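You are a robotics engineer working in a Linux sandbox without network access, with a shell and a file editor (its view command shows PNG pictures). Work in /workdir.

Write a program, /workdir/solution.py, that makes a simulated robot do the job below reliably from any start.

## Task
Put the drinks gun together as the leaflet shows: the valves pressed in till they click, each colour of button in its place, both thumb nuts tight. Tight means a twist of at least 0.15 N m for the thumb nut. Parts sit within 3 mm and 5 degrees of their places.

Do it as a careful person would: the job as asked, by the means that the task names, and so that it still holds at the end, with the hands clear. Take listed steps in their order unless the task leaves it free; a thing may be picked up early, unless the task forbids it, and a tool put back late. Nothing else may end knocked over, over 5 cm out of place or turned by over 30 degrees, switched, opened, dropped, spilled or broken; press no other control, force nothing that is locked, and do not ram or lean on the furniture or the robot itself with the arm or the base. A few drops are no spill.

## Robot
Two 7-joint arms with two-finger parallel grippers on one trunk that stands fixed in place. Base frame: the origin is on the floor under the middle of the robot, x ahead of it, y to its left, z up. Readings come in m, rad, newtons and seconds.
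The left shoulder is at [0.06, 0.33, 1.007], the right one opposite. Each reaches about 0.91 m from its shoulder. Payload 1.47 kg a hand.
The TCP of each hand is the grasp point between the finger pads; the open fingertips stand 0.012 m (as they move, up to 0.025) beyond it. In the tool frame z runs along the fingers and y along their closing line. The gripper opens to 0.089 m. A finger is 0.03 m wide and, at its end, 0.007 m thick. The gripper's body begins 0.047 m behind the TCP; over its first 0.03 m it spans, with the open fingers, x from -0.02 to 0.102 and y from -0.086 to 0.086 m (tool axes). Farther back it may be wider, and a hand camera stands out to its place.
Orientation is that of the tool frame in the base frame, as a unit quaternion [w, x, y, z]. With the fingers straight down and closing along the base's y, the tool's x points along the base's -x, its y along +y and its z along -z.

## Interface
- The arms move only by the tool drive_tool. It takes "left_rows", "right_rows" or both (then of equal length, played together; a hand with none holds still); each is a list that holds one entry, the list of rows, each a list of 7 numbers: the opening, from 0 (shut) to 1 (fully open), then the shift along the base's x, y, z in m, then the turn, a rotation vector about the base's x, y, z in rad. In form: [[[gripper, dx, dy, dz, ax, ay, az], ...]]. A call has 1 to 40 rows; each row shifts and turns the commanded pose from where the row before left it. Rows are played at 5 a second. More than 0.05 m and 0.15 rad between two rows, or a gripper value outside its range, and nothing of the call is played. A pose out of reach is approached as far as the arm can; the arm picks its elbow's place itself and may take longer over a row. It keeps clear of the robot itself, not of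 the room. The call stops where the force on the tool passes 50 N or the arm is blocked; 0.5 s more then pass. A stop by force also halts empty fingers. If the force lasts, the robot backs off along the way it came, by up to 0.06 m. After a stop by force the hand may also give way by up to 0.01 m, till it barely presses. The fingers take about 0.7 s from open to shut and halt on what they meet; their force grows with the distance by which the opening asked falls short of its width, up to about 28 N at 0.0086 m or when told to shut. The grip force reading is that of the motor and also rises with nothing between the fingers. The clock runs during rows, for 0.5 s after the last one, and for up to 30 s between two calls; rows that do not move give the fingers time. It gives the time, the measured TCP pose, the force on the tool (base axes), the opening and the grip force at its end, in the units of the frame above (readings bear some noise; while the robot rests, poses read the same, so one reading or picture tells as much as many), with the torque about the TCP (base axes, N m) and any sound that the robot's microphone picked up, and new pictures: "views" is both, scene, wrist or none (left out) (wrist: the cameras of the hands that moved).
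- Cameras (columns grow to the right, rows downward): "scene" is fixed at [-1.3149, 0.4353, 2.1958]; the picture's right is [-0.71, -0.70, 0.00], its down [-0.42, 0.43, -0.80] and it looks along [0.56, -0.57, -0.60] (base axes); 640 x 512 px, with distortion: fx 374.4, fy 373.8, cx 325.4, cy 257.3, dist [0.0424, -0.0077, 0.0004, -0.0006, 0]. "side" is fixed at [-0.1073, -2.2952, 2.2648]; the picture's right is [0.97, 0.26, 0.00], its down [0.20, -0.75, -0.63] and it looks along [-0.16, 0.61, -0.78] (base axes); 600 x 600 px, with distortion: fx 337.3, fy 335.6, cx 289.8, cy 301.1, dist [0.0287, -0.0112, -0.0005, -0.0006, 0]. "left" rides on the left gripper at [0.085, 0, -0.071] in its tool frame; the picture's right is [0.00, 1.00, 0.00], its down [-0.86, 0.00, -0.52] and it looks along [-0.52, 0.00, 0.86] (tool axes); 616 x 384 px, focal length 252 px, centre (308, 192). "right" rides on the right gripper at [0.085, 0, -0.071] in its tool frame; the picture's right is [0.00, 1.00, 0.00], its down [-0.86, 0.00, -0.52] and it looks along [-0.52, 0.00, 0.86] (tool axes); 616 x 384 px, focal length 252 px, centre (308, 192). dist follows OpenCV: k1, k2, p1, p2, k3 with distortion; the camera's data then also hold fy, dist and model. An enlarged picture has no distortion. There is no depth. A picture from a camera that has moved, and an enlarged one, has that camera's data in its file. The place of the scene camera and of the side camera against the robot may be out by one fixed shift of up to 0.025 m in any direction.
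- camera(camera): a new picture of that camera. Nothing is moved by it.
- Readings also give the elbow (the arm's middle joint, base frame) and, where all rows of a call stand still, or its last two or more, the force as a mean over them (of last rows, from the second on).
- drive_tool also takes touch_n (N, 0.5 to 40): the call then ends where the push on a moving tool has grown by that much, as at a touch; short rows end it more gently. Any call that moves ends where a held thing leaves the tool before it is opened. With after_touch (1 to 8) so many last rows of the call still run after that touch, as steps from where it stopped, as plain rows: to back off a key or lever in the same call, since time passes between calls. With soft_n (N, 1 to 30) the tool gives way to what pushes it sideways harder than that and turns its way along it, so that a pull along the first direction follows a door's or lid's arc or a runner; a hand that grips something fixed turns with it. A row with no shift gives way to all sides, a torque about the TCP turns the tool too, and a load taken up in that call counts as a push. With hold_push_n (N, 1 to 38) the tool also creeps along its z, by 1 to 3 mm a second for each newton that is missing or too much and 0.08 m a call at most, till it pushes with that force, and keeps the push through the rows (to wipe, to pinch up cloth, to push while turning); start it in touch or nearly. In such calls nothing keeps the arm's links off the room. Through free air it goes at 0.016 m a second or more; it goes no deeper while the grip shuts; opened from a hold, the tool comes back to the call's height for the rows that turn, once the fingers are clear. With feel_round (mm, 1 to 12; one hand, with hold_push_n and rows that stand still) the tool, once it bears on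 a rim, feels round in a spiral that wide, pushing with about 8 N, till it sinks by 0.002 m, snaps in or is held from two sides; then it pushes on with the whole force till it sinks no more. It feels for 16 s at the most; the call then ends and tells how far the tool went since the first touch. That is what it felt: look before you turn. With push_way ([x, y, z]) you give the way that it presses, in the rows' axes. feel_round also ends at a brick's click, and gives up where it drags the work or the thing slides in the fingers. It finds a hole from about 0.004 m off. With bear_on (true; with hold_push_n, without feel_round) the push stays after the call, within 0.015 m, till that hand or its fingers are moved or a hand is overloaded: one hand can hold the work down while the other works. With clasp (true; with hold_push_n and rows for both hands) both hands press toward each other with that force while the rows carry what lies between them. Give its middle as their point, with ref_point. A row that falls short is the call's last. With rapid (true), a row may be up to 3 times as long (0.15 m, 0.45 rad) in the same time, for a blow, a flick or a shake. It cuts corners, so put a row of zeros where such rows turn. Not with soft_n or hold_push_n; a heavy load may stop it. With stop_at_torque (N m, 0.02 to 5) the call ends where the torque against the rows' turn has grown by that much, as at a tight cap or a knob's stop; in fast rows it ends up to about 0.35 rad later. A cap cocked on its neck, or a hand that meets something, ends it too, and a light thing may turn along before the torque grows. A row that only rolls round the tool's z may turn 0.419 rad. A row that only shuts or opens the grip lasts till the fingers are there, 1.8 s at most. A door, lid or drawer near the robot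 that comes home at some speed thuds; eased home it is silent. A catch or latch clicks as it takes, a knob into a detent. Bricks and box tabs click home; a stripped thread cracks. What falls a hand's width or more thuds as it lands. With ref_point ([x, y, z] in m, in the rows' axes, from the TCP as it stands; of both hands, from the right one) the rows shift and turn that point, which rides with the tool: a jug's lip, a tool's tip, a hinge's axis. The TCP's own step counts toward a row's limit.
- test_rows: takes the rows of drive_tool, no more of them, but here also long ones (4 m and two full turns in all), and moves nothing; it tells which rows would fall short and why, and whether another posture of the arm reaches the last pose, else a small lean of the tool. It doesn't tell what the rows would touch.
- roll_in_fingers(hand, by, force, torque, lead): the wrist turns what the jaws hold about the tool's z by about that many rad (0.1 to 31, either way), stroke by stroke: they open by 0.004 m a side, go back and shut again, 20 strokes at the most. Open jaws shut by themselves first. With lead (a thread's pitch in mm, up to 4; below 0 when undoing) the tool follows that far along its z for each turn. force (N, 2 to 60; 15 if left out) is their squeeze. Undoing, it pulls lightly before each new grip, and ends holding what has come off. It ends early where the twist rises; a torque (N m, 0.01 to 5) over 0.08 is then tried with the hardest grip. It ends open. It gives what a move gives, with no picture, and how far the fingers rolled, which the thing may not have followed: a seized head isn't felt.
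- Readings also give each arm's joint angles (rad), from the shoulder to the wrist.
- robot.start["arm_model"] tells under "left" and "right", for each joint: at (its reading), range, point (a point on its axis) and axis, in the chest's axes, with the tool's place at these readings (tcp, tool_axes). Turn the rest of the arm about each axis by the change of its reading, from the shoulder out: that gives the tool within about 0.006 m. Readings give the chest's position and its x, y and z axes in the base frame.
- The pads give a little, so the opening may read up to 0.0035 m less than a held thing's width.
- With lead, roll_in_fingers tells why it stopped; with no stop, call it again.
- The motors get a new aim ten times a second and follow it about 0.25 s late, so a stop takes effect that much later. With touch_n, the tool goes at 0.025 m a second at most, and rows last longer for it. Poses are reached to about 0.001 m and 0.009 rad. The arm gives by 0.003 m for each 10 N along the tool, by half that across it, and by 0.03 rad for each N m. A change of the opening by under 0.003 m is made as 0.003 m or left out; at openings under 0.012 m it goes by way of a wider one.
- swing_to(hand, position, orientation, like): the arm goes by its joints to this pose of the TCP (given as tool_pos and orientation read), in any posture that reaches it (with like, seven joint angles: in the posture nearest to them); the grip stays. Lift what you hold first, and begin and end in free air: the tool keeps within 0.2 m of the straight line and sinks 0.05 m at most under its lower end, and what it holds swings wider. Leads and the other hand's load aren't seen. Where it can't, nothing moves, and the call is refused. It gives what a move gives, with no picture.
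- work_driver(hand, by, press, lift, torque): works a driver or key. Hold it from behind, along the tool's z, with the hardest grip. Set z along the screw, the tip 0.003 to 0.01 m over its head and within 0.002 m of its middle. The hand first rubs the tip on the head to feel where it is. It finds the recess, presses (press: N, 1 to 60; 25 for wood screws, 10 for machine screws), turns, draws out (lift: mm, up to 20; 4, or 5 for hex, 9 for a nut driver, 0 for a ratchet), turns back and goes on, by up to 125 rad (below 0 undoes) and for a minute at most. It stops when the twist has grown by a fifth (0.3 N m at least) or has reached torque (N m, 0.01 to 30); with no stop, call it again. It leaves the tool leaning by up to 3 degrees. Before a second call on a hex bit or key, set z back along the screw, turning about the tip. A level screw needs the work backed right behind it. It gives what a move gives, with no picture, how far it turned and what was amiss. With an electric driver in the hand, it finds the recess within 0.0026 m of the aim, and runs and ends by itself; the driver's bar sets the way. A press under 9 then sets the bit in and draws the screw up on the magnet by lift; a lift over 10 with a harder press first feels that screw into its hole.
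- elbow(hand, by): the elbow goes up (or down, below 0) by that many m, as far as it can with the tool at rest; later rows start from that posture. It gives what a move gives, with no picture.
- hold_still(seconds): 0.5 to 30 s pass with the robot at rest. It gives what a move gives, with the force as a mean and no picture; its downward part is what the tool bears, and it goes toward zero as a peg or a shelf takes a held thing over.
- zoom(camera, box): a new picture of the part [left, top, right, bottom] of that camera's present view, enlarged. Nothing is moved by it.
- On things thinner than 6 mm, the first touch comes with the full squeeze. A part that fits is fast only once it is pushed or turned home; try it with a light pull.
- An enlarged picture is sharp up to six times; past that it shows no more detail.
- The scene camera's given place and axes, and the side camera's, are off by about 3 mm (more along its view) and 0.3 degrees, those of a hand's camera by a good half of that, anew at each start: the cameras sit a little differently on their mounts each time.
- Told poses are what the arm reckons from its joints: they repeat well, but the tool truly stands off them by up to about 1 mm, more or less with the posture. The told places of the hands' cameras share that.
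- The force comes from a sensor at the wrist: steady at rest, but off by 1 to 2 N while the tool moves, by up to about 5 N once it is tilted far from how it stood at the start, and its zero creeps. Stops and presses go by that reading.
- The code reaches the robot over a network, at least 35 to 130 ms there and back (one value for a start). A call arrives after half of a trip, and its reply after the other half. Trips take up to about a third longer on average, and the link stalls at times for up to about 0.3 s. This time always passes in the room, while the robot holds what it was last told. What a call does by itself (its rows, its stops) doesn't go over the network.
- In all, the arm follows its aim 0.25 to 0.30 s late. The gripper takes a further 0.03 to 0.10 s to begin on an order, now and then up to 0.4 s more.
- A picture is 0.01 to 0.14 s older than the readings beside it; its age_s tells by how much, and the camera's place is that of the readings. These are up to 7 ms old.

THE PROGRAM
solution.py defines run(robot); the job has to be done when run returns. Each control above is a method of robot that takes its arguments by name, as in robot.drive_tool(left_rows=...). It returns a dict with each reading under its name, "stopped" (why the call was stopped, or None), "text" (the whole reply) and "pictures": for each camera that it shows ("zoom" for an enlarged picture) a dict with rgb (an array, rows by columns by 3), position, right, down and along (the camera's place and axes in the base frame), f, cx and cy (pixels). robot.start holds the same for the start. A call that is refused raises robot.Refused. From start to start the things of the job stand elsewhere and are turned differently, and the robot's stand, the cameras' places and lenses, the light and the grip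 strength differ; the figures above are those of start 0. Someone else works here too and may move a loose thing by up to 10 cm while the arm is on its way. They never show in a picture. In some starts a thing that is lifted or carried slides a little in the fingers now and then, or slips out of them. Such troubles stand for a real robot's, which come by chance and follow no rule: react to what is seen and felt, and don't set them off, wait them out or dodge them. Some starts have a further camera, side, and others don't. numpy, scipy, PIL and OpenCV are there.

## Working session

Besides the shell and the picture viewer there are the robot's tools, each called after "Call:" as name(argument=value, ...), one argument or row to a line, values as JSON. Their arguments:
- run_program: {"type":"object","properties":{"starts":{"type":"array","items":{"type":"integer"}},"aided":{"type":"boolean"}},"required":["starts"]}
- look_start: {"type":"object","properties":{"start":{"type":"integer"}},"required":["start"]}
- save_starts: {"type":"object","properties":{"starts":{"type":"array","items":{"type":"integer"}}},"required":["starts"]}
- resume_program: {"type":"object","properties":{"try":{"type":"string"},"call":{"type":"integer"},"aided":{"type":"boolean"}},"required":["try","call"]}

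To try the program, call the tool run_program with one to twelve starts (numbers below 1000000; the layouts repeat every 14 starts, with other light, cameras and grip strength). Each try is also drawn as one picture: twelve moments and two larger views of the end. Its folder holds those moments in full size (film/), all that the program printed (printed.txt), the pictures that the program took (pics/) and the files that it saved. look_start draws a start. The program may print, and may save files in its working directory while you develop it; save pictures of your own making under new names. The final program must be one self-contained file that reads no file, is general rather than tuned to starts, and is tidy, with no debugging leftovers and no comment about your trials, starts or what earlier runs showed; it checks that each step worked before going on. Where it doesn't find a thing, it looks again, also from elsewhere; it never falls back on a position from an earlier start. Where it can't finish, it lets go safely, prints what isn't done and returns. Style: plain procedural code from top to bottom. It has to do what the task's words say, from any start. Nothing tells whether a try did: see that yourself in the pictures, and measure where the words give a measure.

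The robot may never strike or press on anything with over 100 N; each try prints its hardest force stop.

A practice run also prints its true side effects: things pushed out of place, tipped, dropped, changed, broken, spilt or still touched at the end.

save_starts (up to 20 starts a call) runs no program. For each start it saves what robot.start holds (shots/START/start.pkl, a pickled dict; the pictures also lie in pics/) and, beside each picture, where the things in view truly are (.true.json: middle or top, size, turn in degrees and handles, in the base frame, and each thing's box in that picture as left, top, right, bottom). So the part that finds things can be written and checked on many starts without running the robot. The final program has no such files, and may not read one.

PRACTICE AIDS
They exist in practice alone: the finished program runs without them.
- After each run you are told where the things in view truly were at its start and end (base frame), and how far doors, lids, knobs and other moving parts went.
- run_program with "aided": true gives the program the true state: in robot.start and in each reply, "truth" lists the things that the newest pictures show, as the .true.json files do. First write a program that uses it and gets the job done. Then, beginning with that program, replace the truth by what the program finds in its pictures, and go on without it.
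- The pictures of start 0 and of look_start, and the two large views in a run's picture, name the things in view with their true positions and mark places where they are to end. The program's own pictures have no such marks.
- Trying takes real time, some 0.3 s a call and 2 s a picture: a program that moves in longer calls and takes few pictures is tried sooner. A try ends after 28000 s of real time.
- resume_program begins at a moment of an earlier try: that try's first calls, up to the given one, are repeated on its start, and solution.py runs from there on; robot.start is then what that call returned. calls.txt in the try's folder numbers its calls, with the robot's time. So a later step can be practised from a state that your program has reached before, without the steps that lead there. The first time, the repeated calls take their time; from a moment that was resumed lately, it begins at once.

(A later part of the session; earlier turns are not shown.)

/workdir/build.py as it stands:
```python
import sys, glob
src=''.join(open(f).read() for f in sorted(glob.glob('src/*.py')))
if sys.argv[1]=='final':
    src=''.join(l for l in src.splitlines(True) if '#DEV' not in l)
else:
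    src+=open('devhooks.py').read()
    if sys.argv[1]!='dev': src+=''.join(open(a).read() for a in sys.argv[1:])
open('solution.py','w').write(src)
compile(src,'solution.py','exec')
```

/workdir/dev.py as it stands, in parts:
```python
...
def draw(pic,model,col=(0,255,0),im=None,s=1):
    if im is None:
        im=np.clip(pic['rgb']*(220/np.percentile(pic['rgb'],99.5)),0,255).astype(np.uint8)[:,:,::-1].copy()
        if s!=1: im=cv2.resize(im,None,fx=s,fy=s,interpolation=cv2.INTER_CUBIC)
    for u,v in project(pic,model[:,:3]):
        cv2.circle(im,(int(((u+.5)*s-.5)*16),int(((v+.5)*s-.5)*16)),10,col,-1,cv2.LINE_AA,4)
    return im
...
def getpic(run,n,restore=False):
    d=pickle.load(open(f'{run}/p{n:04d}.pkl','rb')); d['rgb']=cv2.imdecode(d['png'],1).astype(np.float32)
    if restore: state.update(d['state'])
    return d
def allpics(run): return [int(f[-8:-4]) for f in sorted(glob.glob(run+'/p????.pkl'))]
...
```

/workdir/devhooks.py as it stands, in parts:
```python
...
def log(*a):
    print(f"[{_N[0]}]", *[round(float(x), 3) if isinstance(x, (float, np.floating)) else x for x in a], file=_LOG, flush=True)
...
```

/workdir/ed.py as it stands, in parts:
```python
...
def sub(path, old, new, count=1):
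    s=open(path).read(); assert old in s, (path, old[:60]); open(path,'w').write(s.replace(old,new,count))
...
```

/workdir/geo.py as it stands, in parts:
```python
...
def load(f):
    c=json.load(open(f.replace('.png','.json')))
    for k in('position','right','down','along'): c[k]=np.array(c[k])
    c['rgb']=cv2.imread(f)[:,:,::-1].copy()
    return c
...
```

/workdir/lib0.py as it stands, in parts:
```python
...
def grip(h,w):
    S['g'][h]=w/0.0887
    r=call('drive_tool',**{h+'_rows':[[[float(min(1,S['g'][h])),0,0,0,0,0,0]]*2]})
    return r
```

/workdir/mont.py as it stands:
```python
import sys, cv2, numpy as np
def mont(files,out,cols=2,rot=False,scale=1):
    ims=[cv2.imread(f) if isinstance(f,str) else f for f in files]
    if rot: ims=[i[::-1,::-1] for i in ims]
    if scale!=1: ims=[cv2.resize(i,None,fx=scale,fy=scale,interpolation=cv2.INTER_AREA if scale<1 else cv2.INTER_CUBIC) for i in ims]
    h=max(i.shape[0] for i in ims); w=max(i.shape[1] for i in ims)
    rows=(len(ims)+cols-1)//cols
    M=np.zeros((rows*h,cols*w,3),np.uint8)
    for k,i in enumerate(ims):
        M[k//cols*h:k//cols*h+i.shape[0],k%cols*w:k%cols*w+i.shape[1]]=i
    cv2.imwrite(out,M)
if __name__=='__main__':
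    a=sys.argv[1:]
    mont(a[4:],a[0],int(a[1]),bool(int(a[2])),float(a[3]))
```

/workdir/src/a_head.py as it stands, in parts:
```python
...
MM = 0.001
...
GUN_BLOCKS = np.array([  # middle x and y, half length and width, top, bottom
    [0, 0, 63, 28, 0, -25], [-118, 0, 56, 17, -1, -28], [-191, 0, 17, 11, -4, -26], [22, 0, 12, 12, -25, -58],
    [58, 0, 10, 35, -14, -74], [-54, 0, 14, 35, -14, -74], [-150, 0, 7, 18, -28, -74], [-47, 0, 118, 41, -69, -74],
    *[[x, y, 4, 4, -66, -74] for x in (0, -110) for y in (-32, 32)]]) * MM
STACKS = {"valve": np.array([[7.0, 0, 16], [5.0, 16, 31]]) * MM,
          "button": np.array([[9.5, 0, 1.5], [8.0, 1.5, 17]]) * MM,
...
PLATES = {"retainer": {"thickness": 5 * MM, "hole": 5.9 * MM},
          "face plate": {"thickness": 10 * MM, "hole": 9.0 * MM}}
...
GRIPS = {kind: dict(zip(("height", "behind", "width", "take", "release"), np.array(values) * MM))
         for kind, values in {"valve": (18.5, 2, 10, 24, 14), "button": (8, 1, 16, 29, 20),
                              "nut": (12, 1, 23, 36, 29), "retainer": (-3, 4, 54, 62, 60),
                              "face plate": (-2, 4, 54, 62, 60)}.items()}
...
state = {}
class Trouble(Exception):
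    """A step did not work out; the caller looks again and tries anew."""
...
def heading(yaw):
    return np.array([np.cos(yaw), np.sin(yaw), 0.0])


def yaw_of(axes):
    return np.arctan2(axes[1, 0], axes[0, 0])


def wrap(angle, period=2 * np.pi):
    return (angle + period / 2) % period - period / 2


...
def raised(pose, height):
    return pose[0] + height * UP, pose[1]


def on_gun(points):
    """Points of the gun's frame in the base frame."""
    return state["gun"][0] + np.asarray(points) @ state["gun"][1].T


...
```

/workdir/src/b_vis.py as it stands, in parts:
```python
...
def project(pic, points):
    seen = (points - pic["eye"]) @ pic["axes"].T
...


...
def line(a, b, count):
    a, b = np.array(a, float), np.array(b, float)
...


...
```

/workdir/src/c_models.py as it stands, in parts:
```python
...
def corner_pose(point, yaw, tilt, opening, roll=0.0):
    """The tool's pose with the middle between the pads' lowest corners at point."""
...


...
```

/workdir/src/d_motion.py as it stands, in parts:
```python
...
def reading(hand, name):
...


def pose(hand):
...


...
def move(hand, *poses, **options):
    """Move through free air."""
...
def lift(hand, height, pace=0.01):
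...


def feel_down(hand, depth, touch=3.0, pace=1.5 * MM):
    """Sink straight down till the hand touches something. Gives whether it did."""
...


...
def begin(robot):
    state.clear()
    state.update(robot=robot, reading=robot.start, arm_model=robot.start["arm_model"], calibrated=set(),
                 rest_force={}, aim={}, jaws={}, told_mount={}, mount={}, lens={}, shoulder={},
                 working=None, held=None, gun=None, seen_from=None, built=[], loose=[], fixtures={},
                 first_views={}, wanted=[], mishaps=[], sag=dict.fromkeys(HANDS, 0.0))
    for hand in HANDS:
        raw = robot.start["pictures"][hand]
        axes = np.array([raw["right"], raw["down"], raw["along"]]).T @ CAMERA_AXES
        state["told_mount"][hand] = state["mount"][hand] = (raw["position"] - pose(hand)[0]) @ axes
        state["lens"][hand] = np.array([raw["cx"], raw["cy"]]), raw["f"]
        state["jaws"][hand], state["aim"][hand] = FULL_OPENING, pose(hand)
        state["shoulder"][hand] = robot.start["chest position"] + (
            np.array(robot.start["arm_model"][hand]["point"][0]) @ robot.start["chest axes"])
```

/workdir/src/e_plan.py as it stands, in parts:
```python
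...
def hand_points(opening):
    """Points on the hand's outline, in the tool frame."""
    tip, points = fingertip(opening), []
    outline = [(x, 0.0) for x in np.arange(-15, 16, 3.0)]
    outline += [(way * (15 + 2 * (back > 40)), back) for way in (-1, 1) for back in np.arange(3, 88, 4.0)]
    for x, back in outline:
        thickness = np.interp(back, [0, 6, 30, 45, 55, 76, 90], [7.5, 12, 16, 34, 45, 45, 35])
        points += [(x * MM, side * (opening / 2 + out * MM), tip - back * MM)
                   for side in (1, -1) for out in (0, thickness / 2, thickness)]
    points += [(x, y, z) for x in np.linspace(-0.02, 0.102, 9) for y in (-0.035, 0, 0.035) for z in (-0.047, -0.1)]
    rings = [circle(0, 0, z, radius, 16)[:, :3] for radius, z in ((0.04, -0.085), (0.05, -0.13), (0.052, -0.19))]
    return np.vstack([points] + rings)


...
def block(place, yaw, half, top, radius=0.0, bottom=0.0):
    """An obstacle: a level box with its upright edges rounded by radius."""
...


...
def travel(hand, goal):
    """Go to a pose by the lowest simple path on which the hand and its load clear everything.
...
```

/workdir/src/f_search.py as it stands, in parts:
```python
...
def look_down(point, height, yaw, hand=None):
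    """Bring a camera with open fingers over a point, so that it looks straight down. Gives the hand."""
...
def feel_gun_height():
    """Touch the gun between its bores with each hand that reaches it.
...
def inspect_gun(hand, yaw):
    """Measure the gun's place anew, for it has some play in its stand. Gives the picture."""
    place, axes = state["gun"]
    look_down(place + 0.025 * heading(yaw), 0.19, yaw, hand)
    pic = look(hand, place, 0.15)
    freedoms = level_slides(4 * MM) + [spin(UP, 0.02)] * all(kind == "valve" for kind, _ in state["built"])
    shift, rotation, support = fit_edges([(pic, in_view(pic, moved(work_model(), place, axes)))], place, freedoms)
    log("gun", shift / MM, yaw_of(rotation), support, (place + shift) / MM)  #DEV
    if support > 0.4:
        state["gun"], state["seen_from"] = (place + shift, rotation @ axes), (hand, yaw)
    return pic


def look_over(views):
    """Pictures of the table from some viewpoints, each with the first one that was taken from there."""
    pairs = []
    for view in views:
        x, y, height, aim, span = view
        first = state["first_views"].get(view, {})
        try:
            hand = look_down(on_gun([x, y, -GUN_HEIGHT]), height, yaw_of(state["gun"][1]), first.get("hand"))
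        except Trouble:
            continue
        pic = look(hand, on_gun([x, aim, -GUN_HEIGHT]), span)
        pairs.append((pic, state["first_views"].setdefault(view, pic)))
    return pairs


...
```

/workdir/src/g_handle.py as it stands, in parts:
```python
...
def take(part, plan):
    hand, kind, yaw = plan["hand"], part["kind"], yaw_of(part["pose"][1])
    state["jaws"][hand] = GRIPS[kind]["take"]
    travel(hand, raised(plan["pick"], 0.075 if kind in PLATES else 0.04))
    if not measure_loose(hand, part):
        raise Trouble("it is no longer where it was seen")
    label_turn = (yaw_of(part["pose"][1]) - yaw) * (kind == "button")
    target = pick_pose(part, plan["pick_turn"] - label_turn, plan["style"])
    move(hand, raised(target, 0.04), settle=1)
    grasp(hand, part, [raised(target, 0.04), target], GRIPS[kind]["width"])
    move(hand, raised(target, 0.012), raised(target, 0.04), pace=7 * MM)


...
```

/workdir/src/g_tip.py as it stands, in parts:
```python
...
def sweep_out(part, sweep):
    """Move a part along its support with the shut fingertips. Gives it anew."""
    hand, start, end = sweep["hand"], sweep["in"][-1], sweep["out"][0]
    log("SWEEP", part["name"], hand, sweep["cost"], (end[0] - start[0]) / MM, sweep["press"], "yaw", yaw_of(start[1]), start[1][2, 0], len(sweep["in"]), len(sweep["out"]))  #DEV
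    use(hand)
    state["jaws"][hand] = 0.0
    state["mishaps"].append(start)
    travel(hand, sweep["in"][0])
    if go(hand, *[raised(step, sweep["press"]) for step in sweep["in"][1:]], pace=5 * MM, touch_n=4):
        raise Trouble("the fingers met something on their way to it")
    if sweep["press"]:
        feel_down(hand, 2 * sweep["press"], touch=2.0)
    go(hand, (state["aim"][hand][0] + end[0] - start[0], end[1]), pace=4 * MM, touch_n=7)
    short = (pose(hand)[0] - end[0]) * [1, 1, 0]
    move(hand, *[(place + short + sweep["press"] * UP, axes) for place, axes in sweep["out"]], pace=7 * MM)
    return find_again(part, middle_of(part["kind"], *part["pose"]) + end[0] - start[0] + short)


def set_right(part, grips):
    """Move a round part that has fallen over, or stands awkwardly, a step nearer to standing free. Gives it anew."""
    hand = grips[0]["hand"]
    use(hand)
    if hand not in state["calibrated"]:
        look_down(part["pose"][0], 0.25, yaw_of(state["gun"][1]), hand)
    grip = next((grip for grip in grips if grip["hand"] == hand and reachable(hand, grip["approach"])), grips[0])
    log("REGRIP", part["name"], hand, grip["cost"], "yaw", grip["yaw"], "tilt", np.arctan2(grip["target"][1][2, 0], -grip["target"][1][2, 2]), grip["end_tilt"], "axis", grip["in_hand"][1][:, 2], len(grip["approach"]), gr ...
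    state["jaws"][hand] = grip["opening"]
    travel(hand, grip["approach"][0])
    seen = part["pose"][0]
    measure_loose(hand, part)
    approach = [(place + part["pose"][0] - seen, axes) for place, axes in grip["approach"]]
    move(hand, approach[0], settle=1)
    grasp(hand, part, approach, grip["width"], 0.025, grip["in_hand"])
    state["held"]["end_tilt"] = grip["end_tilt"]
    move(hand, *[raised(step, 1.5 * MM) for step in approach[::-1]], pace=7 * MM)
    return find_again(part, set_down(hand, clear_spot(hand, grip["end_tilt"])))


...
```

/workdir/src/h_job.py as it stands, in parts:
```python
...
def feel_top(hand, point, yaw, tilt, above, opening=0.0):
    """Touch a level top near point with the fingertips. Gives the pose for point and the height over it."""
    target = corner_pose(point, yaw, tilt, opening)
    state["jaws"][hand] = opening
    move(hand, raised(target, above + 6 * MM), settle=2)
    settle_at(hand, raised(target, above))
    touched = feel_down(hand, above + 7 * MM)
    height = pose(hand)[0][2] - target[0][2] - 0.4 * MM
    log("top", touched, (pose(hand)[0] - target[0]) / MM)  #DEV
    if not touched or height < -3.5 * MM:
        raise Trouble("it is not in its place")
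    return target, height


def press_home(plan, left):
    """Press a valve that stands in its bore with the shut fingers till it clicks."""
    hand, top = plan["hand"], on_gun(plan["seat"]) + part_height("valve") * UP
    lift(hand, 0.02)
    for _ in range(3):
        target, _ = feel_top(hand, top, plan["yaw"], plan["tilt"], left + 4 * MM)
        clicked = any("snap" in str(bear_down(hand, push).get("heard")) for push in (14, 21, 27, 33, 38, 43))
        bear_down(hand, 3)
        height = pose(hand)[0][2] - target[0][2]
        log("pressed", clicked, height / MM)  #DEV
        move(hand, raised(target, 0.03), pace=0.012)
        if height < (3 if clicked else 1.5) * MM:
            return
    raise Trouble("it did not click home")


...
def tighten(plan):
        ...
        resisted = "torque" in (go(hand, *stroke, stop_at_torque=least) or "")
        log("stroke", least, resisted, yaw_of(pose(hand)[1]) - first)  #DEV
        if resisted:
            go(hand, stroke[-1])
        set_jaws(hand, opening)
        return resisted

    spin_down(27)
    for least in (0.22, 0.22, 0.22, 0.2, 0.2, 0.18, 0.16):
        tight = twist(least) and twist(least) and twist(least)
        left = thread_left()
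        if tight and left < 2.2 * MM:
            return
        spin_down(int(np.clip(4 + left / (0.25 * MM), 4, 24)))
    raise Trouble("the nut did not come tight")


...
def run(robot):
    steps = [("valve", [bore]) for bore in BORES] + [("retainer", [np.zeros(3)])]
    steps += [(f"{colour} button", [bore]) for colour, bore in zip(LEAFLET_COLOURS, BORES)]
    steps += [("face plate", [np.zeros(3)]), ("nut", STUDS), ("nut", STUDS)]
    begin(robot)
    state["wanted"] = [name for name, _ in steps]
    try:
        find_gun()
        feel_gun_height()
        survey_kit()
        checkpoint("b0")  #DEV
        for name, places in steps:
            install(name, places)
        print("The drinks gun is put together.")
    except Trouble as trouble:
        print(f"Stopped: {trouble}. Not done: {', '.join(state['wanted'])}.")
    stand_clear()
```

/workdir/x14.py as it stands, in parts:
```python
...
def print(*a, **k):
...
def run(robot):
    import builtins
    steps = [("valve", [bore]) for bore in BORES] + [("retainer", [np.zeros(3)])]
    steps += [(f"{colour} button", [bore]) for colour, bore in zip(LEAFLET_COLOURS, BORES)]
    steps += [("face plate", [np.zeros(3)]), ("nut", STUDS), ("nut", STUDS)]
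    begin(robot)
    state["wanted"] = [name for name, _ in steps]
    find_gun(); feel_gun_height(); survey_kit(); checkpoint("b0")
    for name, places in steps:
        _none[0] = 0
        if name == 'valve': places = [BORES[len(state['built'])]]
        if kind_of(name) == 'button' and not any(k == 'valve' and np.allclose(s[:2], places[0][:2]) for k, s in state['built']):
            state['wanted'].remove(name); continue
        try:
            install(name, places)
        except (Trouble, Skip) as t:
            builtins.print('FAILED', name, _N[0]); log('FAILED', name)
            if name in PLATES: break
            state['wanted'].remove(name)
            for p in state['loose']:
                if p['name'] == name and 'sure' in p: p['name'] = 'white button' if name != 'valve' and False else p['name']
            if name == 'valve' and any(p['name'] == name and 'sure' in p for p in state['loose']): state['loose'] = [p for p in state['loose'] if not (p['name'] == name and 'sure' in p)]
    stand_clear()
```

Call:
run_program(
  starts=[0,1],
)

```text
start 0: the program ran to its end; ended at 101 s after 74 calls; force stops 0; side effects: none; picture: runs/030_start0/film.png
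truly, at the start (base frame, m): red button middle [0.535, -0.042, 0.738], turned -108.0 degrees; yellow button middle [0.514, -0.13, 0.738], turned -64.0 degrees; green button middle [0.626, -0.137, 0.738], turned -82.0 degrees; orange button middle [0.672, -0.19, 0.738], turned -81.0 degrees; white button middle [0.63, -0.049, 0.738], turned -108.0 degrees; blue button middle [0.564, -0.119, 0.738], turned -62.0 degrees; retainer plate middle [0.774, 0.139, 0.744], turned -87.0 degrees; face plate middle [0.744, -0.095, 0.747], turned -112.0 degrees; valve cartridge middle [0.568, 0.19, 0.749], turned -107.0 degrees; valve cartridge middle [0.556, 0.15, 0.749], turned -107.0 degrees; valve cartridge middle [0.544, 0.11, 0.749], turned -107.0 degrees; valve cartridge middle [0.609, 0.178, 0.749], turned -107.0 degrees; valve cartridge middle [0.597, 0.138, 0.749], turned -107.0 degrees; valve cartridge middle [0.584, 0.098, 0.749], turned -107.0 degrees; thumb nut middle [0.68, 0.097, 0.741], turned -66.0 degrees; thumb nut middle [0.716, -0.183, 0.741], turned -116.0 degrees
truly, at the end (base frame, m): red button middle [0.535, -0.042, 0.738], turned -108.0 degrees; yellow button middle [0.514, -0.13, 0.738], turned -64.0 degrees; green button middle [0.626, -0.137, 0.738], turned -82.0 degrees; orange button middle [0.672, -0.19, 0.738], turned -81.0 degrees; white button middle [0.63, -0.049, 0.738], turned -108.0 degrees; blue button middle [0.564, -0.119, 0.738], turned -62.0 degrees; retainer plate middle [0.774, 0.139, 0.744], turned -87.0 degrees; face plate middle [0.744, -0.095, 0.747], turned -112.0 degrees; valve cartridge middle [0.568, 0.19, 0.749], turned -107.0 degrees; valve cartridge middle [0.556, 0.15, 0.749], turned -107.0 degrees; valve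 cartridge middle [0.544, 0.11, 0.749], turned -107.0 degrees; valve cartridge middle [0.609, 0.178, 0.749], turned -107.0 degrees; valve cartridge middle [0.597, 0.138, 0.749], turned -107.0 degrees; valve cartridge middle [0.584, 0.098, 0.749], turned -107.0 degrees; thumb nut middle [0.68, 0.097, 0.741], turned -66.0 degrees; thumb nut middle [0.716, -0.183, 0.741], turned -116.0 degrees
left 12.5 0 True -0.0 1.004
left -80 0 True -2.0 0.747
left -100 0 True -2.0 0.7
left -100 5 True -1.9 0.682
left -130 0 True -2.0 0.611
left -12.5 0 True -0.0 0.899
left -100 0 True -2.0 0.672
left 12.5 0 True -0.0 0.97

start 1: the program ran to its end; ended at 103 s after 74 calls; force stops 0; side effects: none; picture: runs/030_start1/film.png
truly, at the start (base frame, m): red button middle [0.705, -0.169, 0.738], turned -97.0 degrees; yellow button middle [0.527, -0.107, 0.738], turned -92.0 degrees; green button middle [0.517, -0.002, 0.738], turned -107.0 degrees; orange button middle [0.578, -0.195, 0.738], turned -115.0 degrees; white button middle [0.619, -0.088, 0.738], turned -60.0 degrees; blue button middle [0.564, -0.144, 0.738], turned -98.0 degrees; retainer plate middle [0.688, 0.116, 0.744], turned -80.0 degrees; face plate middle [0.734, -0.084, 0.747], turned -90.0 degrees; valve cartridge middle [0.542, 0.187, 0.749], turned -97.0 degrees; valve cartridge middle [0.537, 0.145, 0.749], turned -97.0 degrees; valve cartridge middle [0.532, 0.104, 0.749], turned -97.0 degrees; valve cartridge middle [0.583, 0.182, 0.749], turned -97.0 degrees; valve cartridge middle [0.579, 0.141, 0.749], turned -97.0 degrees; valve cartridge middle [0.574, 0.099, 0.749], turned -97.0 degrees; thumb nut middle [0.791, 0.103, 0.741], turned -96.0 degrees; thumb nut middle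 [0.78, -0.159, 0.741], turned -109.0 degrees
truly, at the end (base frame, m): red button middle [0.705, -0.169, 0.738], turned -97.0 degrees; yellow button middle [0.527, -0.107, 0.738], turned -92.0 degrees; green button middle [0.517, -0.002, 0.738], turned -107.0 degrees; orange button middle [0.578, -0.195, 0.738], turned -115.0 degrees; white button middle [0.619, -0.088, 0.738], turned -60.0 degrees; blue button middle [0.564, -0.144, 0.738], turned -98.0 degrees; retainer plate middle [0.688, 0.116, 0.744], turned -80.0 degrees; face plate middle [0.734, -0.084, 0.747], turned -90.0 degrees; valve cartridge middle [0.542, 0.187, 0.749], turned -97.0 degrees; valve cartridge middle [0.537, 0.145, 0.749], turned -97.0 degrees; valve cartridge middle [0.532, 0.104, 0.749], turned -97.0 degrees; valve cartridge middle [0.583, 0.182, 0.749], turned -97.0 degrees; valve cartridge middle [0.579, 0.141, 0.749], turned -97.0 degrees; valve cartridge middle [0.574, 0.099, 0.749], turned -97.0 degrees; thumb nut middle [0.791, 0.103, 0.741], turned -96.0 degrees; thumb nut middle [0.78, -0.159, 0.741], turned -109.0 degrees
right 12.5 0 True 0.1 1.045
right -80 0 True 4.8 0.77
right -100 0 True -2.0 0.723
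right -100 5 True -1.8 0.723
right -130 0 True -1.9 0.639
right -12.5 0 True -0.0 0.937
right -100 0 True -2.0 0.702
right 12.5 0 True 0.1 1.018
```

```bash
cd /workdir && python3 - <<'E'
from dev import *
r='runs/030_start0'
ns=allpics(r)[-4:]; print(ns)
L=pickle.load(open(r+'/left.pkl','rb'))
ims=[]
for n in ns:
    p=getpic(r,n)
    pts=L[0]+hand_points(0.023)@L[1].T
    im=draw(p,pts,s=1.5); ims.append(im)
mont(ims,'pics/m.png',2,False,1.0)
E
```

```text
[68, 70, 72, 74]
```

View /workdir/pics/m.png

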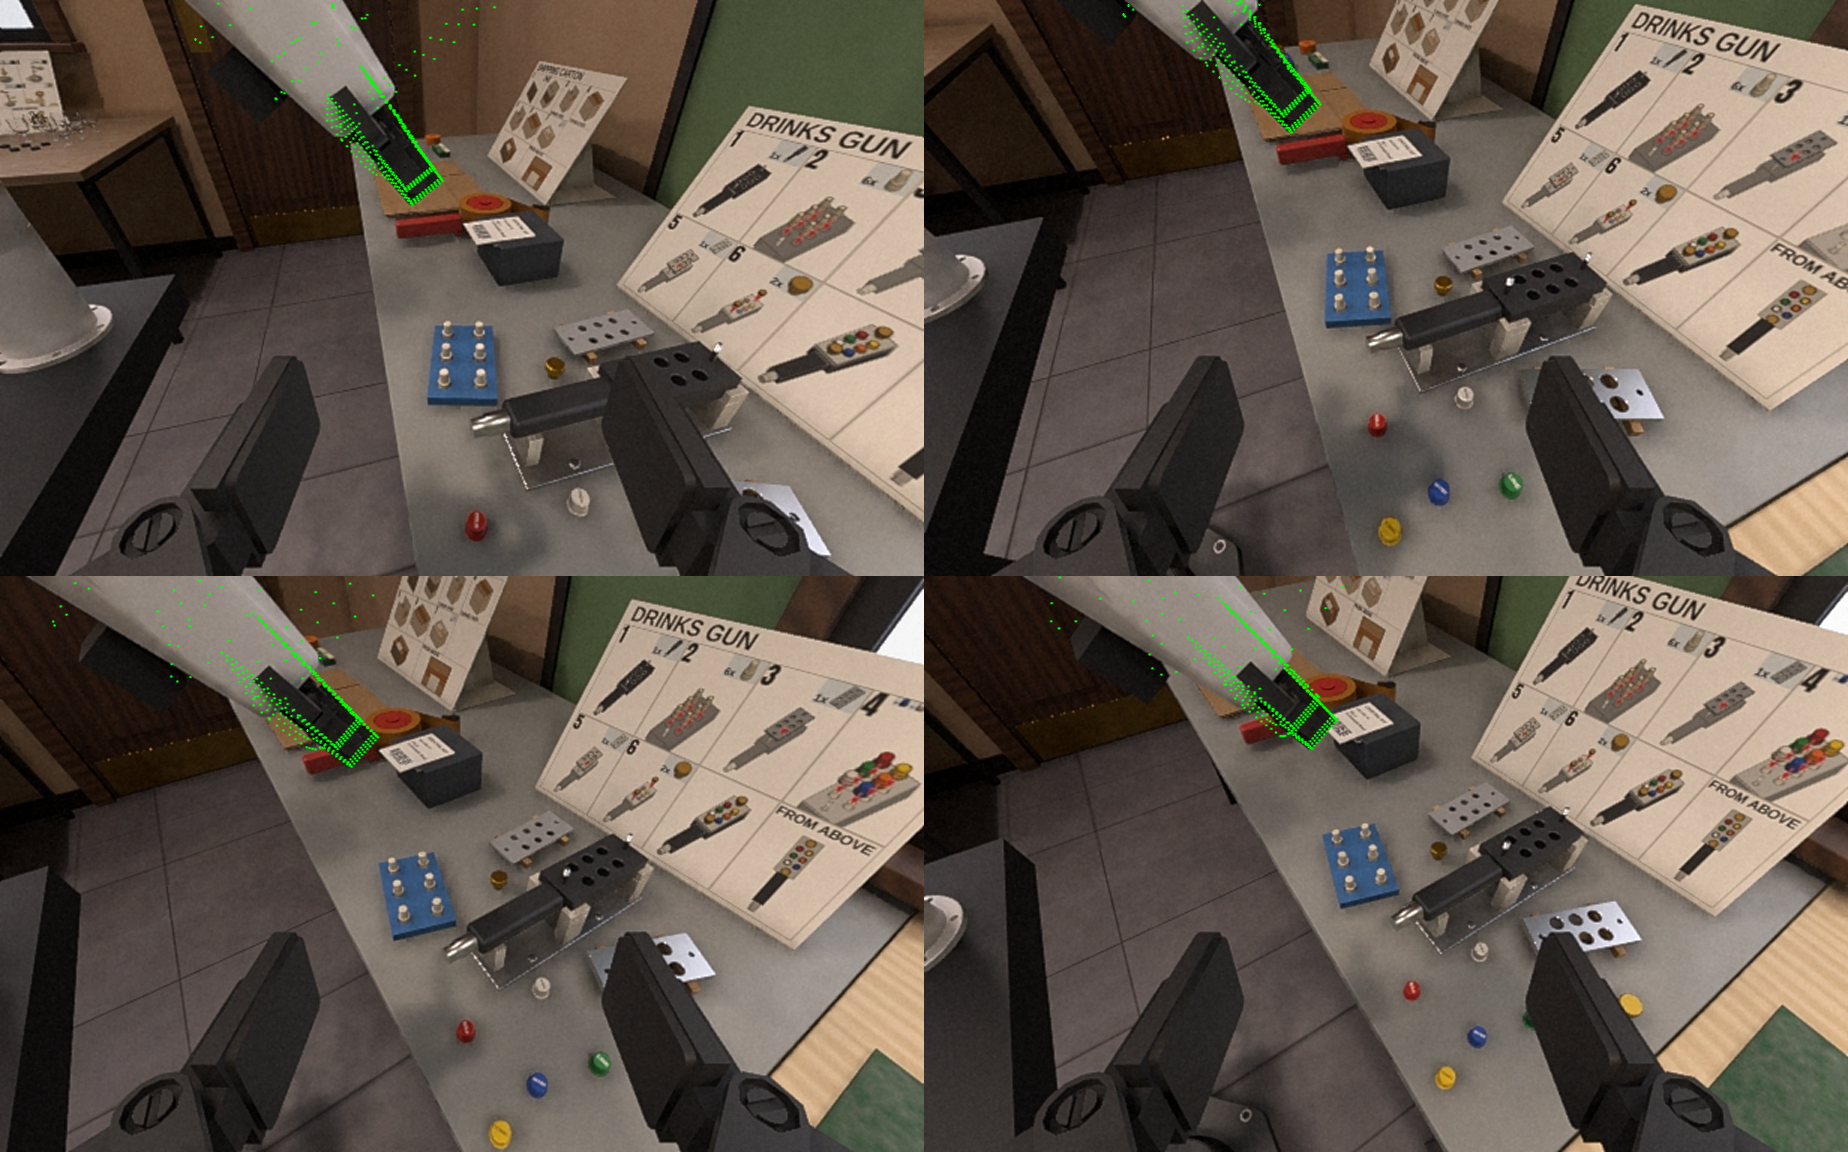

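```bash
cd /workdir && python3 - <<'E'
from dev import *
r='runs/030_start0'
L=pickle.load(open(r+'/left.pkl','rb'))
ims=[]
for n in (68,72,74):
    p=getpic(r,n)
    im=np.clip((p['rgb']/255)**0.55*255,0,255).astype(np.uint8)[:,:,::-1]
    im=cv2.resize(im,None,fx=4,fy=4,interpolation=cv2.INTER_CUBIC).copy()
    def uv(q): return tuple(int(v) for v in ((project(p,L[0]+np.array(q)@L[1].T)+.5)*4))
    for y,col in ((0,(0,255,0)),):
        for x in np.arange(-0.08,0.061,0.02):
            cv2.line(im,uv([x,y,-0.2]),uv([x,y,0]),col,1); cv2.putText(im,f'{x*1e3:.0f}',uv([x,y,0]),0,0.5,(0,255,255),1)
        for z in np.arange(-0.2,0.001,0.02):
            cv2.line(im,uv([-0.08,y,z]),uv([0.06,y,z]),col,1); cv2.putText(im,f'{z*1e3:.0f}',uv([-0.088,y,z]),0,0.5,(0,255,255),1)
    ims.append(im[:620,100:1250])
    print((p['eye']-L[0])@L[1])
mont(ims,'pics/m.png',1,False,0.9)
E
```

```text
[ 0.02  0.3  -0.1 ]
[ 0.02  0.28 -0.14]
[ 0.01  0.27 -0.18]
```

View /workdir/pics/m.png

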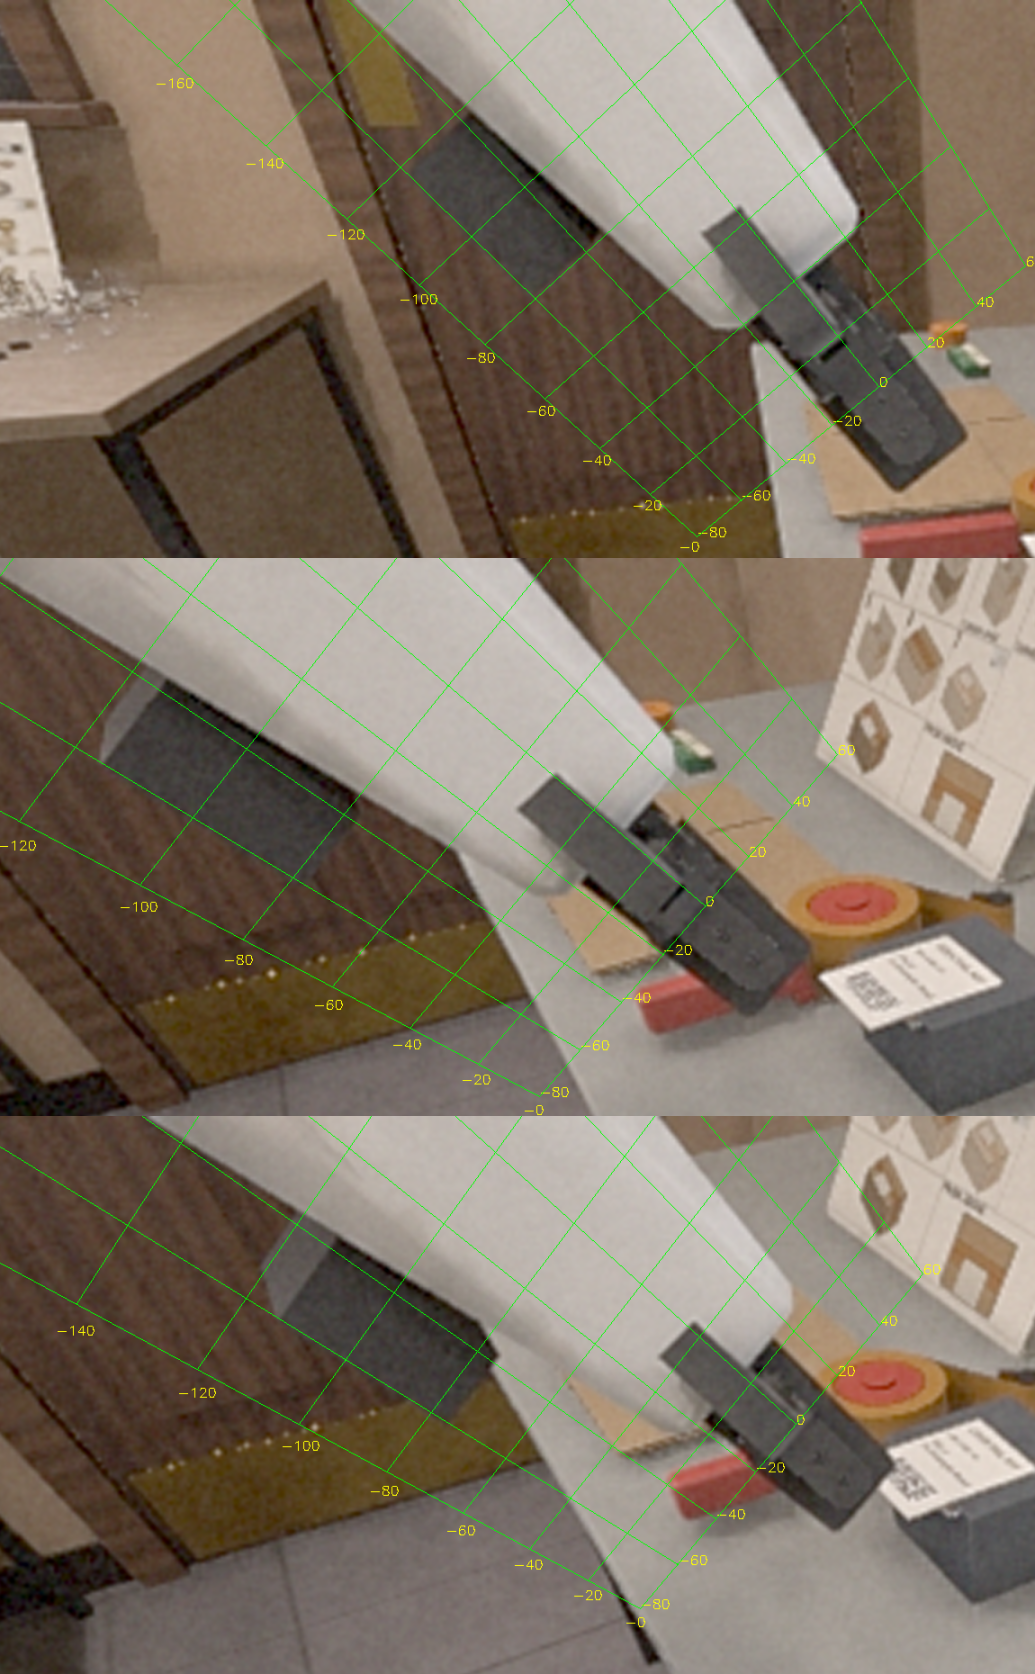

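```bash
cd /workdir && cat > t22.py <<'E'
import re,sys,glob,numpy as np
for r in sys.argv[1:]:
    seq={'l':[], 'r':[]}; last=None
    for l in open(r+'/log.txt'):
        m=re.match(r'\[(\d+)\]\s+(drive|swing) (\w) .* t [\d.]+ \[([^]]*)\].* j \[([^]]*)\]',l)
        if m: last=m[3],np.array(m[5].split(),float)
        m=re.match(r'\[\d+\] (gun height|gun \[|measure|in )',l)
        if m: seq[last[0]].append({'gun height':'H','gun [':'g','measure':'p','in ':'i'}[m[1]]+'%.1f'%last[1][0])
    print(r,' '.join(seq['l']),' | ',' '.join(seq['r']))
E
python3 t22.py runs/026_start{28,29,31,35,36,39} runs/027_start13 runs/023_start27
```

```text
runs/026_start28 H-2.2 g-2.4 p-2.2 i-2.3 g-2.1 p-2.0 i-2.4 g-2.2 p-2.0 i-2.2 g-2.1 p-2.2 i-2.3 g-2.2 p-1.9 i-2.1 i-2.1 i-2.0 g-1.9 p-2.0 i-2.2 g-2.2 g-1.8 p-2.1 i-2.0 g-1.8 p-1.3 i-2.0 g-1.8 p-1.7 i-2.4 g-2.3 p-1.6 i-2.0 g-1.9 p-1.9 i-2.2 g-2.2 p-1.7 i-2.0 g-1.9 p-1.5 i-2.2 g-2.2 g-1.8 p-2.0 i-1.9 g-1.8 p-2.0 i-2.2 g-1.8 p-2.0 i-1.7 g-1.8  |  
runs/026_start29 H-2.2 g-2.4 p-2.1 i-2.3 g-2.1 p-2.0 i-2.4 g-2.2 p-1.9 i-2.2 g-2.0 p-2.1 i-2.3 g-0.1 p-0.3 i0.1 g0.1  |  p-0.3 g-0.2 p-0.5 i-0.1 g-0.2 p0.1 i-0.0 g-0.1 p0.1 i-0.1 g-0.1 p0.3 i0.2 g0.0 p-0.4 i-0.0 g-0.3 p-0.8 i-0.2 g-0.4 p0.0 i-0.0 g-0.1 p-0.8 i-0.2 g-0.3 p-0.0 i0.4 g0.3 p-0.7 i-0.3 g-0.4 g0.1 p-0.2 i0.1 g0.1 p-0.3 i-0.3 g-0.3
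runs/026_start31 g-0.1 p-0.2 i0.0 g-0.0 p0.4 i0.2 g0.1 p-0.2 i-0.2 g-0.5 p0.3 i-0.1 g-0.2 p-0.1 i-0.3 g-0.5 p0.5 i0.3 g0.3 p-0.1 i-0.3 g-0.5 g-0.1 p0.4 i0.1 g-0.0 p-0.1 i0.1 i0.1 i0.1 g0.1 p0.4 i0.2 g0.2  |  H-2.2 g-2.4 p-2.0 i-2.4 g-2.2 p-1.9 i-2.2 g-2.0 p-2.0 i-2.3 g-2.2 p-1.9 i-2.1 g-2.0 p-2.0 i-2.2 g-2.1 p-2.1 i-2.1 g-1.9
runs/026_start35 g-0.1 p-0.2 i0.1 g-0.0 p0.2 i-0.2 g-0.4 p0.0 i-0.2 g-0.5 p0.2 i0.1 g0.1 g0.1 p0.5 i0.1 g0.0 g0.8 p0.7 i0.7 g0.8 p0.1 i0.7 g0.8 p0.7 i0.9 g0.8  |  H0.1 g-0.3 p0.1 i-0.1 g-0.3 p0.2 i-0.1 g-0.2 p0.2 i-0.1 g-0.3 p0.3 i-0.1 g-0.1 p0.3 i-0.1 g-0.3 p0.3 i-0.3 g-0.4 g0.1 p-0.4 i-0.0 g0.1 p0.9 i0.8 g0.8
runs/026_start36 H-2.2 g-2.4 p0.3 i-0.0 g-0.1 p-0.3 i-0.1 g-0.3 p0.3 i0.2 g0.1 p0.0 i-0.2 g-0.4 p0.5 i0.2 g0.1 p-0.2 i-0.2 g-0.4 g0.2 p-0.1 g0.2 p0.0 i0.4 g0.3 p0.6 i-0.2 g-0.3 p-0.3 i-0.2 g-0.4 p0.6 i0.2 g0.1 p0.4 i-0.2 g-0.4 p0.6 i0.4 g0.4 p-0.0 i-0.3 g-0.4  |  g-0.0 p-0.3 i0.1 g0.0 p-0.4 i-0.3 g-0.3 p0.3 i-0.1 g-0.3
runs/026_start39 g-0.1 p-0.2 i-0.1 g-0.0 p0.1 i-0.2 g-0.4 p-0.1 i-0.2 g-0.5 p-0.2 i0.1 g0.1 p0.3 i-0.3  |  H-2.2 g-2.4 p-1.8 i-2.4 g-2.2 p-1.9 i-2.2 g-2.0 p-2.0 i-2.2 g-2.0 p-1.7 i-2.1 g-1.9 p-1.8 i-2.1 g-2.0 p-1.7 i-2.0 g-1.9 p-0.4 g-0.5 p-0.9 i-0.4 g-0.4 p-0.6 i-0.3 g-0.4 p-0.8 i-0.4 g-0.4 g-0.1 p-0.4 i0.0 g-0.1 p-0.5 i-0.3 g-0.4 p0.2 i-0.2 g-0.3
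runs/027_start13 H-2.5 g0.5 p-0.1 i1.9 g0.5 p0.2 g0.7 p0.7 i1.6 g0.7 p0.3 g-0.0 p0.8 i0.5 i0.6 g0.1 p0.1 g-2.4 p-2.9 i-1.6 g-2.4 p0.0 g-2.2 g-2.2  |  
runs/023_start27 H-2.5 g0.5 p-0.1 i2.0 g0.6 p0.2 i1.6 g0.7 p0.3 i1.8 g0.5 p0.1 i-2.1 g-1.6 p0.2 i1.1 g0.9 p0.4 i1.2 g0.8 g0.7 p-0.9 i-1.0 g-0.8 p1.1 i1.4 g0.7 p2.2 i1.4 g0.8 p0.1 i-0.1 g0.0 p-0.9 i-1.6 g-1.4 p1.1 i-0.1 g0.3 p1.5 i1.4 g1.8 g-1.1 p-1.1 i-1.4 g-1.2 p-2.6 g-0.0 p-0.4 i-0.1 g-0.3 p-0.3 i-0.5 g-2.2  |  
```

```bash
cd /workdir && python3 - <<'E'
from ed import *
sub('src/a_head.py','[-118, 0, 56, 17, -1, -28]','[-118, 0, 56, 17, -2, -28]')
sub('src/a_head.py','STACKS = {','HANDLE_TOP = np.array([-110.0, 0, -2]) * MM\nSTACKS = {')
sub('src/e_plan.py','''    rings = [circle''','''    points += [(x, y, z) for x, z in ((22 * MM, -0.033), (-22 * MM, -0.033), (-0.056, -0.08), (-0.056, -0.098))
               for y in (-0.018, 0, 0.018)]
    rings = [circle''')
block('src/f_search.py','feel_gun_height','''
def feel_handle(hand):
    """Touch the gun's handle with the shut fingertips. Gives how much higher it is felt than it was thought."""
    target = corner_pose(on_gun(HANDLE_TOP), yaw_of(state["gun"][1]), 0.66, 0.0)
    state["jaws"][hand] = 0.0
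    travel(hand, raised(target, 0.06))
    move(hand, raised(target, 9 * MM), settle=1)
    touched = feel_down(hand, 18 * MM)
    error = pose(hand)[0][2] - target[0][2] - 0.4 * MM
    state["zeroed"][hand] = reading(hand, "joint angles")[0]
    log("gun height", hand, state["gun"][0][2] / MM, error / MM, state["sag"][hand] / MM)  #DEV
    lift(hand, 0.05, pace=0.025)
    if not touched or error > 7 * MM:
        raise Trouble("the gun's handle is not where it was seen")
    return error


def swung_round(hand):
    """Whether an arm is due to be zeroed: the heights that it reads shift a little when its shoulder swings round."""
    return hand not in state["zeroed"] or abs(wrap(reading(hand, "joint angles")[0] - state["zeroed"][hand])) > 1.3
''')
sub('src/f_search.py','''    look_down(place + 0.025 * heading(yaw), 0.19, yaw, hand)
''','''    look_down(place + 0.025 * heading(yaw), 0.19, yaw, hand)
    if swung_round(hand):
        with contextlib.suppress(Trouble):
            error = feel_handle(hand)
            state["sag"][hand], state["aim"][hand] = state["sag"][hand] + error, raised(state["aim"][hand], -error)
        look_down(place + 0.025 * heading(yaw), 0.19, yaw, hand)
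        state["zeroed"][hand] = reading(hand, "joint angles")[0]
''')
sub('src/f_search.py','''def look_over(views):''','''def come_to(hand, goal, opening, yaw):
    """Travel with the empty hand, and once more by way of the gun if the arm turns out due to be zeroed."""
    state["jaws"][hand] = opening
    travel(hand, goal)
    if swung_round(hand):
        with contextlib.suppress(Trouble):
            inspect_gun(hand, yaw)
        state["jaws"][hand] = opening
        travel(hand, goal)


def look_over(views):''')
sub('src/g_handle.py','''    state["jaws"][hand] = GRIPS[kind]["take"]
    travel(hand, raised(plan["pick"], 0.075 if kind in PLATES else 0.04))
''','''    come_to(hand, raised(plan["pick"], 0.075 if kind in PLATES else 0.04), GRIPS[kind]["take"], plan["yaw"])
''')
sub('src/g_tip.py','''    state["jaws"][hand] = 0.0
    state["mishaps"].append(start)
    travel(hand, sweep["in"][0])
''','''    state["mishaps"].append(start)
    come_to(hand, sweep["in"][0], 0.0, yaw_of(state["gun"][1]))
''')
sub('src/g_tip.py','''    state["jaws"][hand] = grip["opening"]
    travel(hand, grip["approach"][0])
''','''    come_to(hand, grip["approach"][0], grip["opening"], yaw_of(state["gun"][1]))
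''')
sub('src/d_motion.py','first_views={}, wanted','zeroed={}, first_views={}, wanted')
sub('src/h_job.py','''        feel_gun_height()
''','''        state["gun"] = raised(state["gun"], feel_handle(state["working"]))
''')
sub('src/h_job.py','height < -3.5 * MM','height < -4.5 * MM')
sub('src/h_job.py','if height < (3 if clicked else 1.5) * MM:','if height < (4 if clicked else 2.5) * MM:')
sub('src/h_job.py','''    for least in (0.22, 0.22, 0.22, 0.2, 0.2, 0.18, 0.16):
''','''    for again, least in enumerate((0.22, 0.22, 0.22, 0.2, 0.2, 0.18, 0.16)):
''')
sub('src/h_job.py','if tight and left < 2.2 * MM:','if tight and left < (2.2 + 0.25 * again) * MM:')
sub('x14.py','feel_gun_height();','state["gun"] = raised(state["gun"], feel_handle(state["working"]));')
E
grep -n "calibrated" src/*.py
```

```text
src/d_motion.py:158:        state["calibrated"].add(hand)
src/d_motion.py:164:    state.update(robot=robot, reading=robot.start, arm_model=robot.start["arm_model"], calibrated=set(),
src/f_search.py:23:        if hand not in state["calibrated"]:
src/g_tip.py:215:    if hand not in state["calibrated"]:
```

```bash
cd /workdir && grep -n "feel_handle\|swung_round\|come_to\|HANDLE_TOP\|feel_gun_height" src/*.py x14.py | cut -c1-170 && python3 build.py dev && echo built
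```

```text
src/a_head.py:35:HANDLE_TOP = np.array([-110.0, 0, -2]) * MM
src/f_search.py:63:def feel_handle(hand):
src/f_search.py:65:    target = corner_pose(on_gun(HANDLE_TOP), yaw_of(state["gun"][1]), 0.66, 0.0)
src/f_search.py:79:def swung_round(hand):
src/f_search.py:88:    if swung_round(hand):
src/f_search.py:90:            error = feel_handle(hand)
src/f_search.py:103:def come_to(hand, goal, opening, yaw):
src/f_search.py:107:    if swung_round(hand):
src/g_handle.py:101:    come_to(hand, raised(plan["pick"], 0.075 if kind in PLATES else 0.04), GRIPS[kind]["take"], plan["yaw"])
src/g_tip.py:200:    come_to(hand, sweep["in"][0], 0.0, yaw_of(state["gun"][1]))
src/g_tip.py:219:    come_to(hand, grip["approach"][0], grip["opening"], yaw_of(state["gun"][1]))
src/h_job.py:256:        state["gun"] = raised(state["gun"], feel_handle(state["working"]))
x14.py:54:    find_gun(); state["gun"] = raised(state["gun"], feel_handle(state["working"])); survey_kit(); checkpoint("b0")
built
```

```bash
cd /workdir && ./S runs/028_start5 runs/028_start6 | awk '/retainer/ || /==/' | cut -c1-170; ls runs/028_start5/hard* runs/028_start6/hard*; for r in 5 6; do ./L runs/028_start$r | grep -E "PLAN retainer|TRUTH" | tail -4 | sed -E 's/.*(retain\[[^ ]+ [^ ]+ [^ ]+).*/\1/' | cut -c1-200; done
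```

```text
== runs/028_start5
[242] DROP retainer 5 11
[243] TROUBLE retainer dropped
[269] locate retainer [766.71 109.38 743.57] [ 0.15 -0.03 0.99] 0.836 gap -0.66 False
[280] TROUBLE retainer the fingers did not shut on it
[306] locate retainer [779.57 78.82 742.71] [ 0.13 -0.03 0.99] 0.825 gap 0.442 False
[307] SWEEP retainer left 24.024 [14.14 14.14 0. ] 0.003 yaw -0.785 0.296 2 2
[319] locate retainer [787.15 86.38 740.13] [-0.06 -0.05 1. ] 0.41 gap -4.972 False
[319] TROUBLE retainer it did not stay where it was put
[344] locate retainer [787.24 85.59 741.36] [ 0.12 -0.03 0.99] 0.851 gap -0.124 False
[345] SWEEP retainer left 23.625 [ 6. 10.39 0. ] 0.003 yaw -0.524 0.296 2 2
[357] locate retainer [791. 87.51 740.46] [0.06 0.05 1. ] 0.576 gap -3.237 False
[357] SWEEP retainer left 29.831 [10. 17.32 0. ] 0.003 yaw -0.524 0.565 2 2
[369] locate retainer [792.1 87.86 740.07] [-0.02 -0.05 1. ] 0.495 gap -4.331 False
[369] TROUBLE retainer it did not stay where it was put
[394] locate retainer [791.9 87.81 740.57] [ 0.1 -0.02 0.99] 0.76 gap -0.917 False
[395] SWEEP retainer left 24.541 [14.14 14.14 0. ] 0.003 yaw -0.785 0.296 2 2
[407] TROUBLE retainer it did not stay where it was put
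[432] locate retainer [792.84 87.47 740.14] [ 0.1 -0.04 0.99] 0.756 gap -1.091 False
[433] SWEEP retainer left 24.151 [14.14 14.14 0. ] 0.003 yaw -0.785 0.296 2 2
[445] locate retainer [819.12 92.74 739.02] [0.08 0.03 1. ] 0.398 gap -1.783 False
[445] TROUBLE retainer it did not stay where it was put
[470] locate retainer [794.84 87.95 741.55] [ 0.11 -0.01 0.99] 0.762 gap 0.494 False
[471] SWEEP retainer left 23.626 [17.32 10. 0. ] 0.003 yaw -1.047 0.296 2 2
[483] locate retainer [819.6 92.46 739.18] [-0. 0. 1.] 0.384 gap -3.975 False
[483] TROUBLE retainer it did not stay where it was put
[508] locate retainer [794.94 88.18 740.57] [ 0.11 -0.02 0.99] 0.856 gap -0.287 False
[509] SWEEP retainer left 23.852 [10. 17.32 0. ] 0.003 yaw -0.524 0.296 2 2
[521] locate retainer [796.38 93.45 732.53] [-0.23 -0.7 0.68] 0.387 gap -37.153 False
[521] TROUBLE retainer it did not stay where it was put
[546] locate retainer [795.07 88. 740.27] [ 0.1 -0.03 0.99] 0.773 gap -0.7 False
[547] SWEEP retainer left 24.208 [10. 17.32 0. ] 0.003 yaw -0.524 0.296 2 2
[559] locate retainer [819.28 92.88 736.37] [0.16 0.08 0.98] 0.395 gap -9.324 False
[559] TROUBLE retainer it did not stay where it was put
[559] FAILED retainer
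== runs/028_start6
[590] DROP retainer 1 7
[591] TROUBLE retainer dropped
[619] locate retainer [699.17 105.61 743.41] [-0. 0. 1.] 0.837 gap -1.088 False
[630] TROUBLE retainer the fingers did not shut on it
[656] locate retainer [707.59 79.23 745.12] [ 0.03 -0.16 0.99] 0.818 gap 0.664 False
[657] TROUBLE retainer no hand has the room and the reach to take it and put it in
[677] FAILED retainer
runs/028_start6/hard657.pkl
runs/028_start6/hard677.pkl
retain[0.793, 0.087, 0.74]t173y103.0
retain[0.795, 0.088, 0.74]t174y102.0
retain[0.795, 0.088, 0.74]t174y102.0
retain[0.795, 0.088, 0.74]t174y102.0
retain[0.7, 0.106, 0.744]t0y-78.0
[621] PLAN retainer right cost 11.852 3.91 (0.65, 0, -0.24, 0) yaws 0.386 -0.0
retain[0.708, 0.078, 0.744]t9y-90.0
retain[0.708, 0.078, 0.744]t9y-90.0ls: cannot access 'runs/028_start5/hard*': No such file or directory
```

```bash
cd /workdir && for r in runs/02[0-6]_start*; do ./L $r | awk -v r=$r '/PLAN/{p=$0; sub(/ cost.*/,"",p)} /left the tool/ && !/DROP/{l=$0; sub(/ F .*stopped/," stopped",l); print r, p, "::", substr(l,1,110)}'; done 2>/dev/null | grep -E "^runs/02[06]" | cut -c1-200; for r in runs/026_start*; do echo -n "$r "; grep -c TROUBLE $r/log.txt; done | tr '\n' ' '; grep -h TROUBLE runs/026_start*/log.txt | sed -E 's/^\[[0-9]+\] //' | sort | uniq -c
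```

```text
runs/026_start32 [359] PLAN face plate right :: [473] drive r 3 t 663.9 [752.6 14.1 856.2] stopped in row 3 (right hand): the held thing left the tool; the co
runs/026_start36 [222] PLAN retainer left :: [234] drive l 10 t 300.6 [753.9 22.5 867. ] stopped in row 9 (left hand): the held thing left the tool; the co
runs/026_start28 0 runs/026_start29 1 runs/026_start30 0 runs/026_start31 0 runs/026_start32 7 runs/026_start33 0 runs/026_start34 0 runs/026_start35 0 runs/026_start36 1 runs/026_start37 0 runs/026_start38 0 runs/026_start39 5       6 TROUBLE face plate it does not lie flat on its seat
      1 TROUBLE face plate the part slipped out of the fingers
      4 TROUBLE orange button it is nowhere to be seen
      1 TROUBLE orange button the part slipped out of the fingers
      1 TROUBLE retainer the part slipped out of the fingers
      1 TROUBLE valve it is not in its place
```

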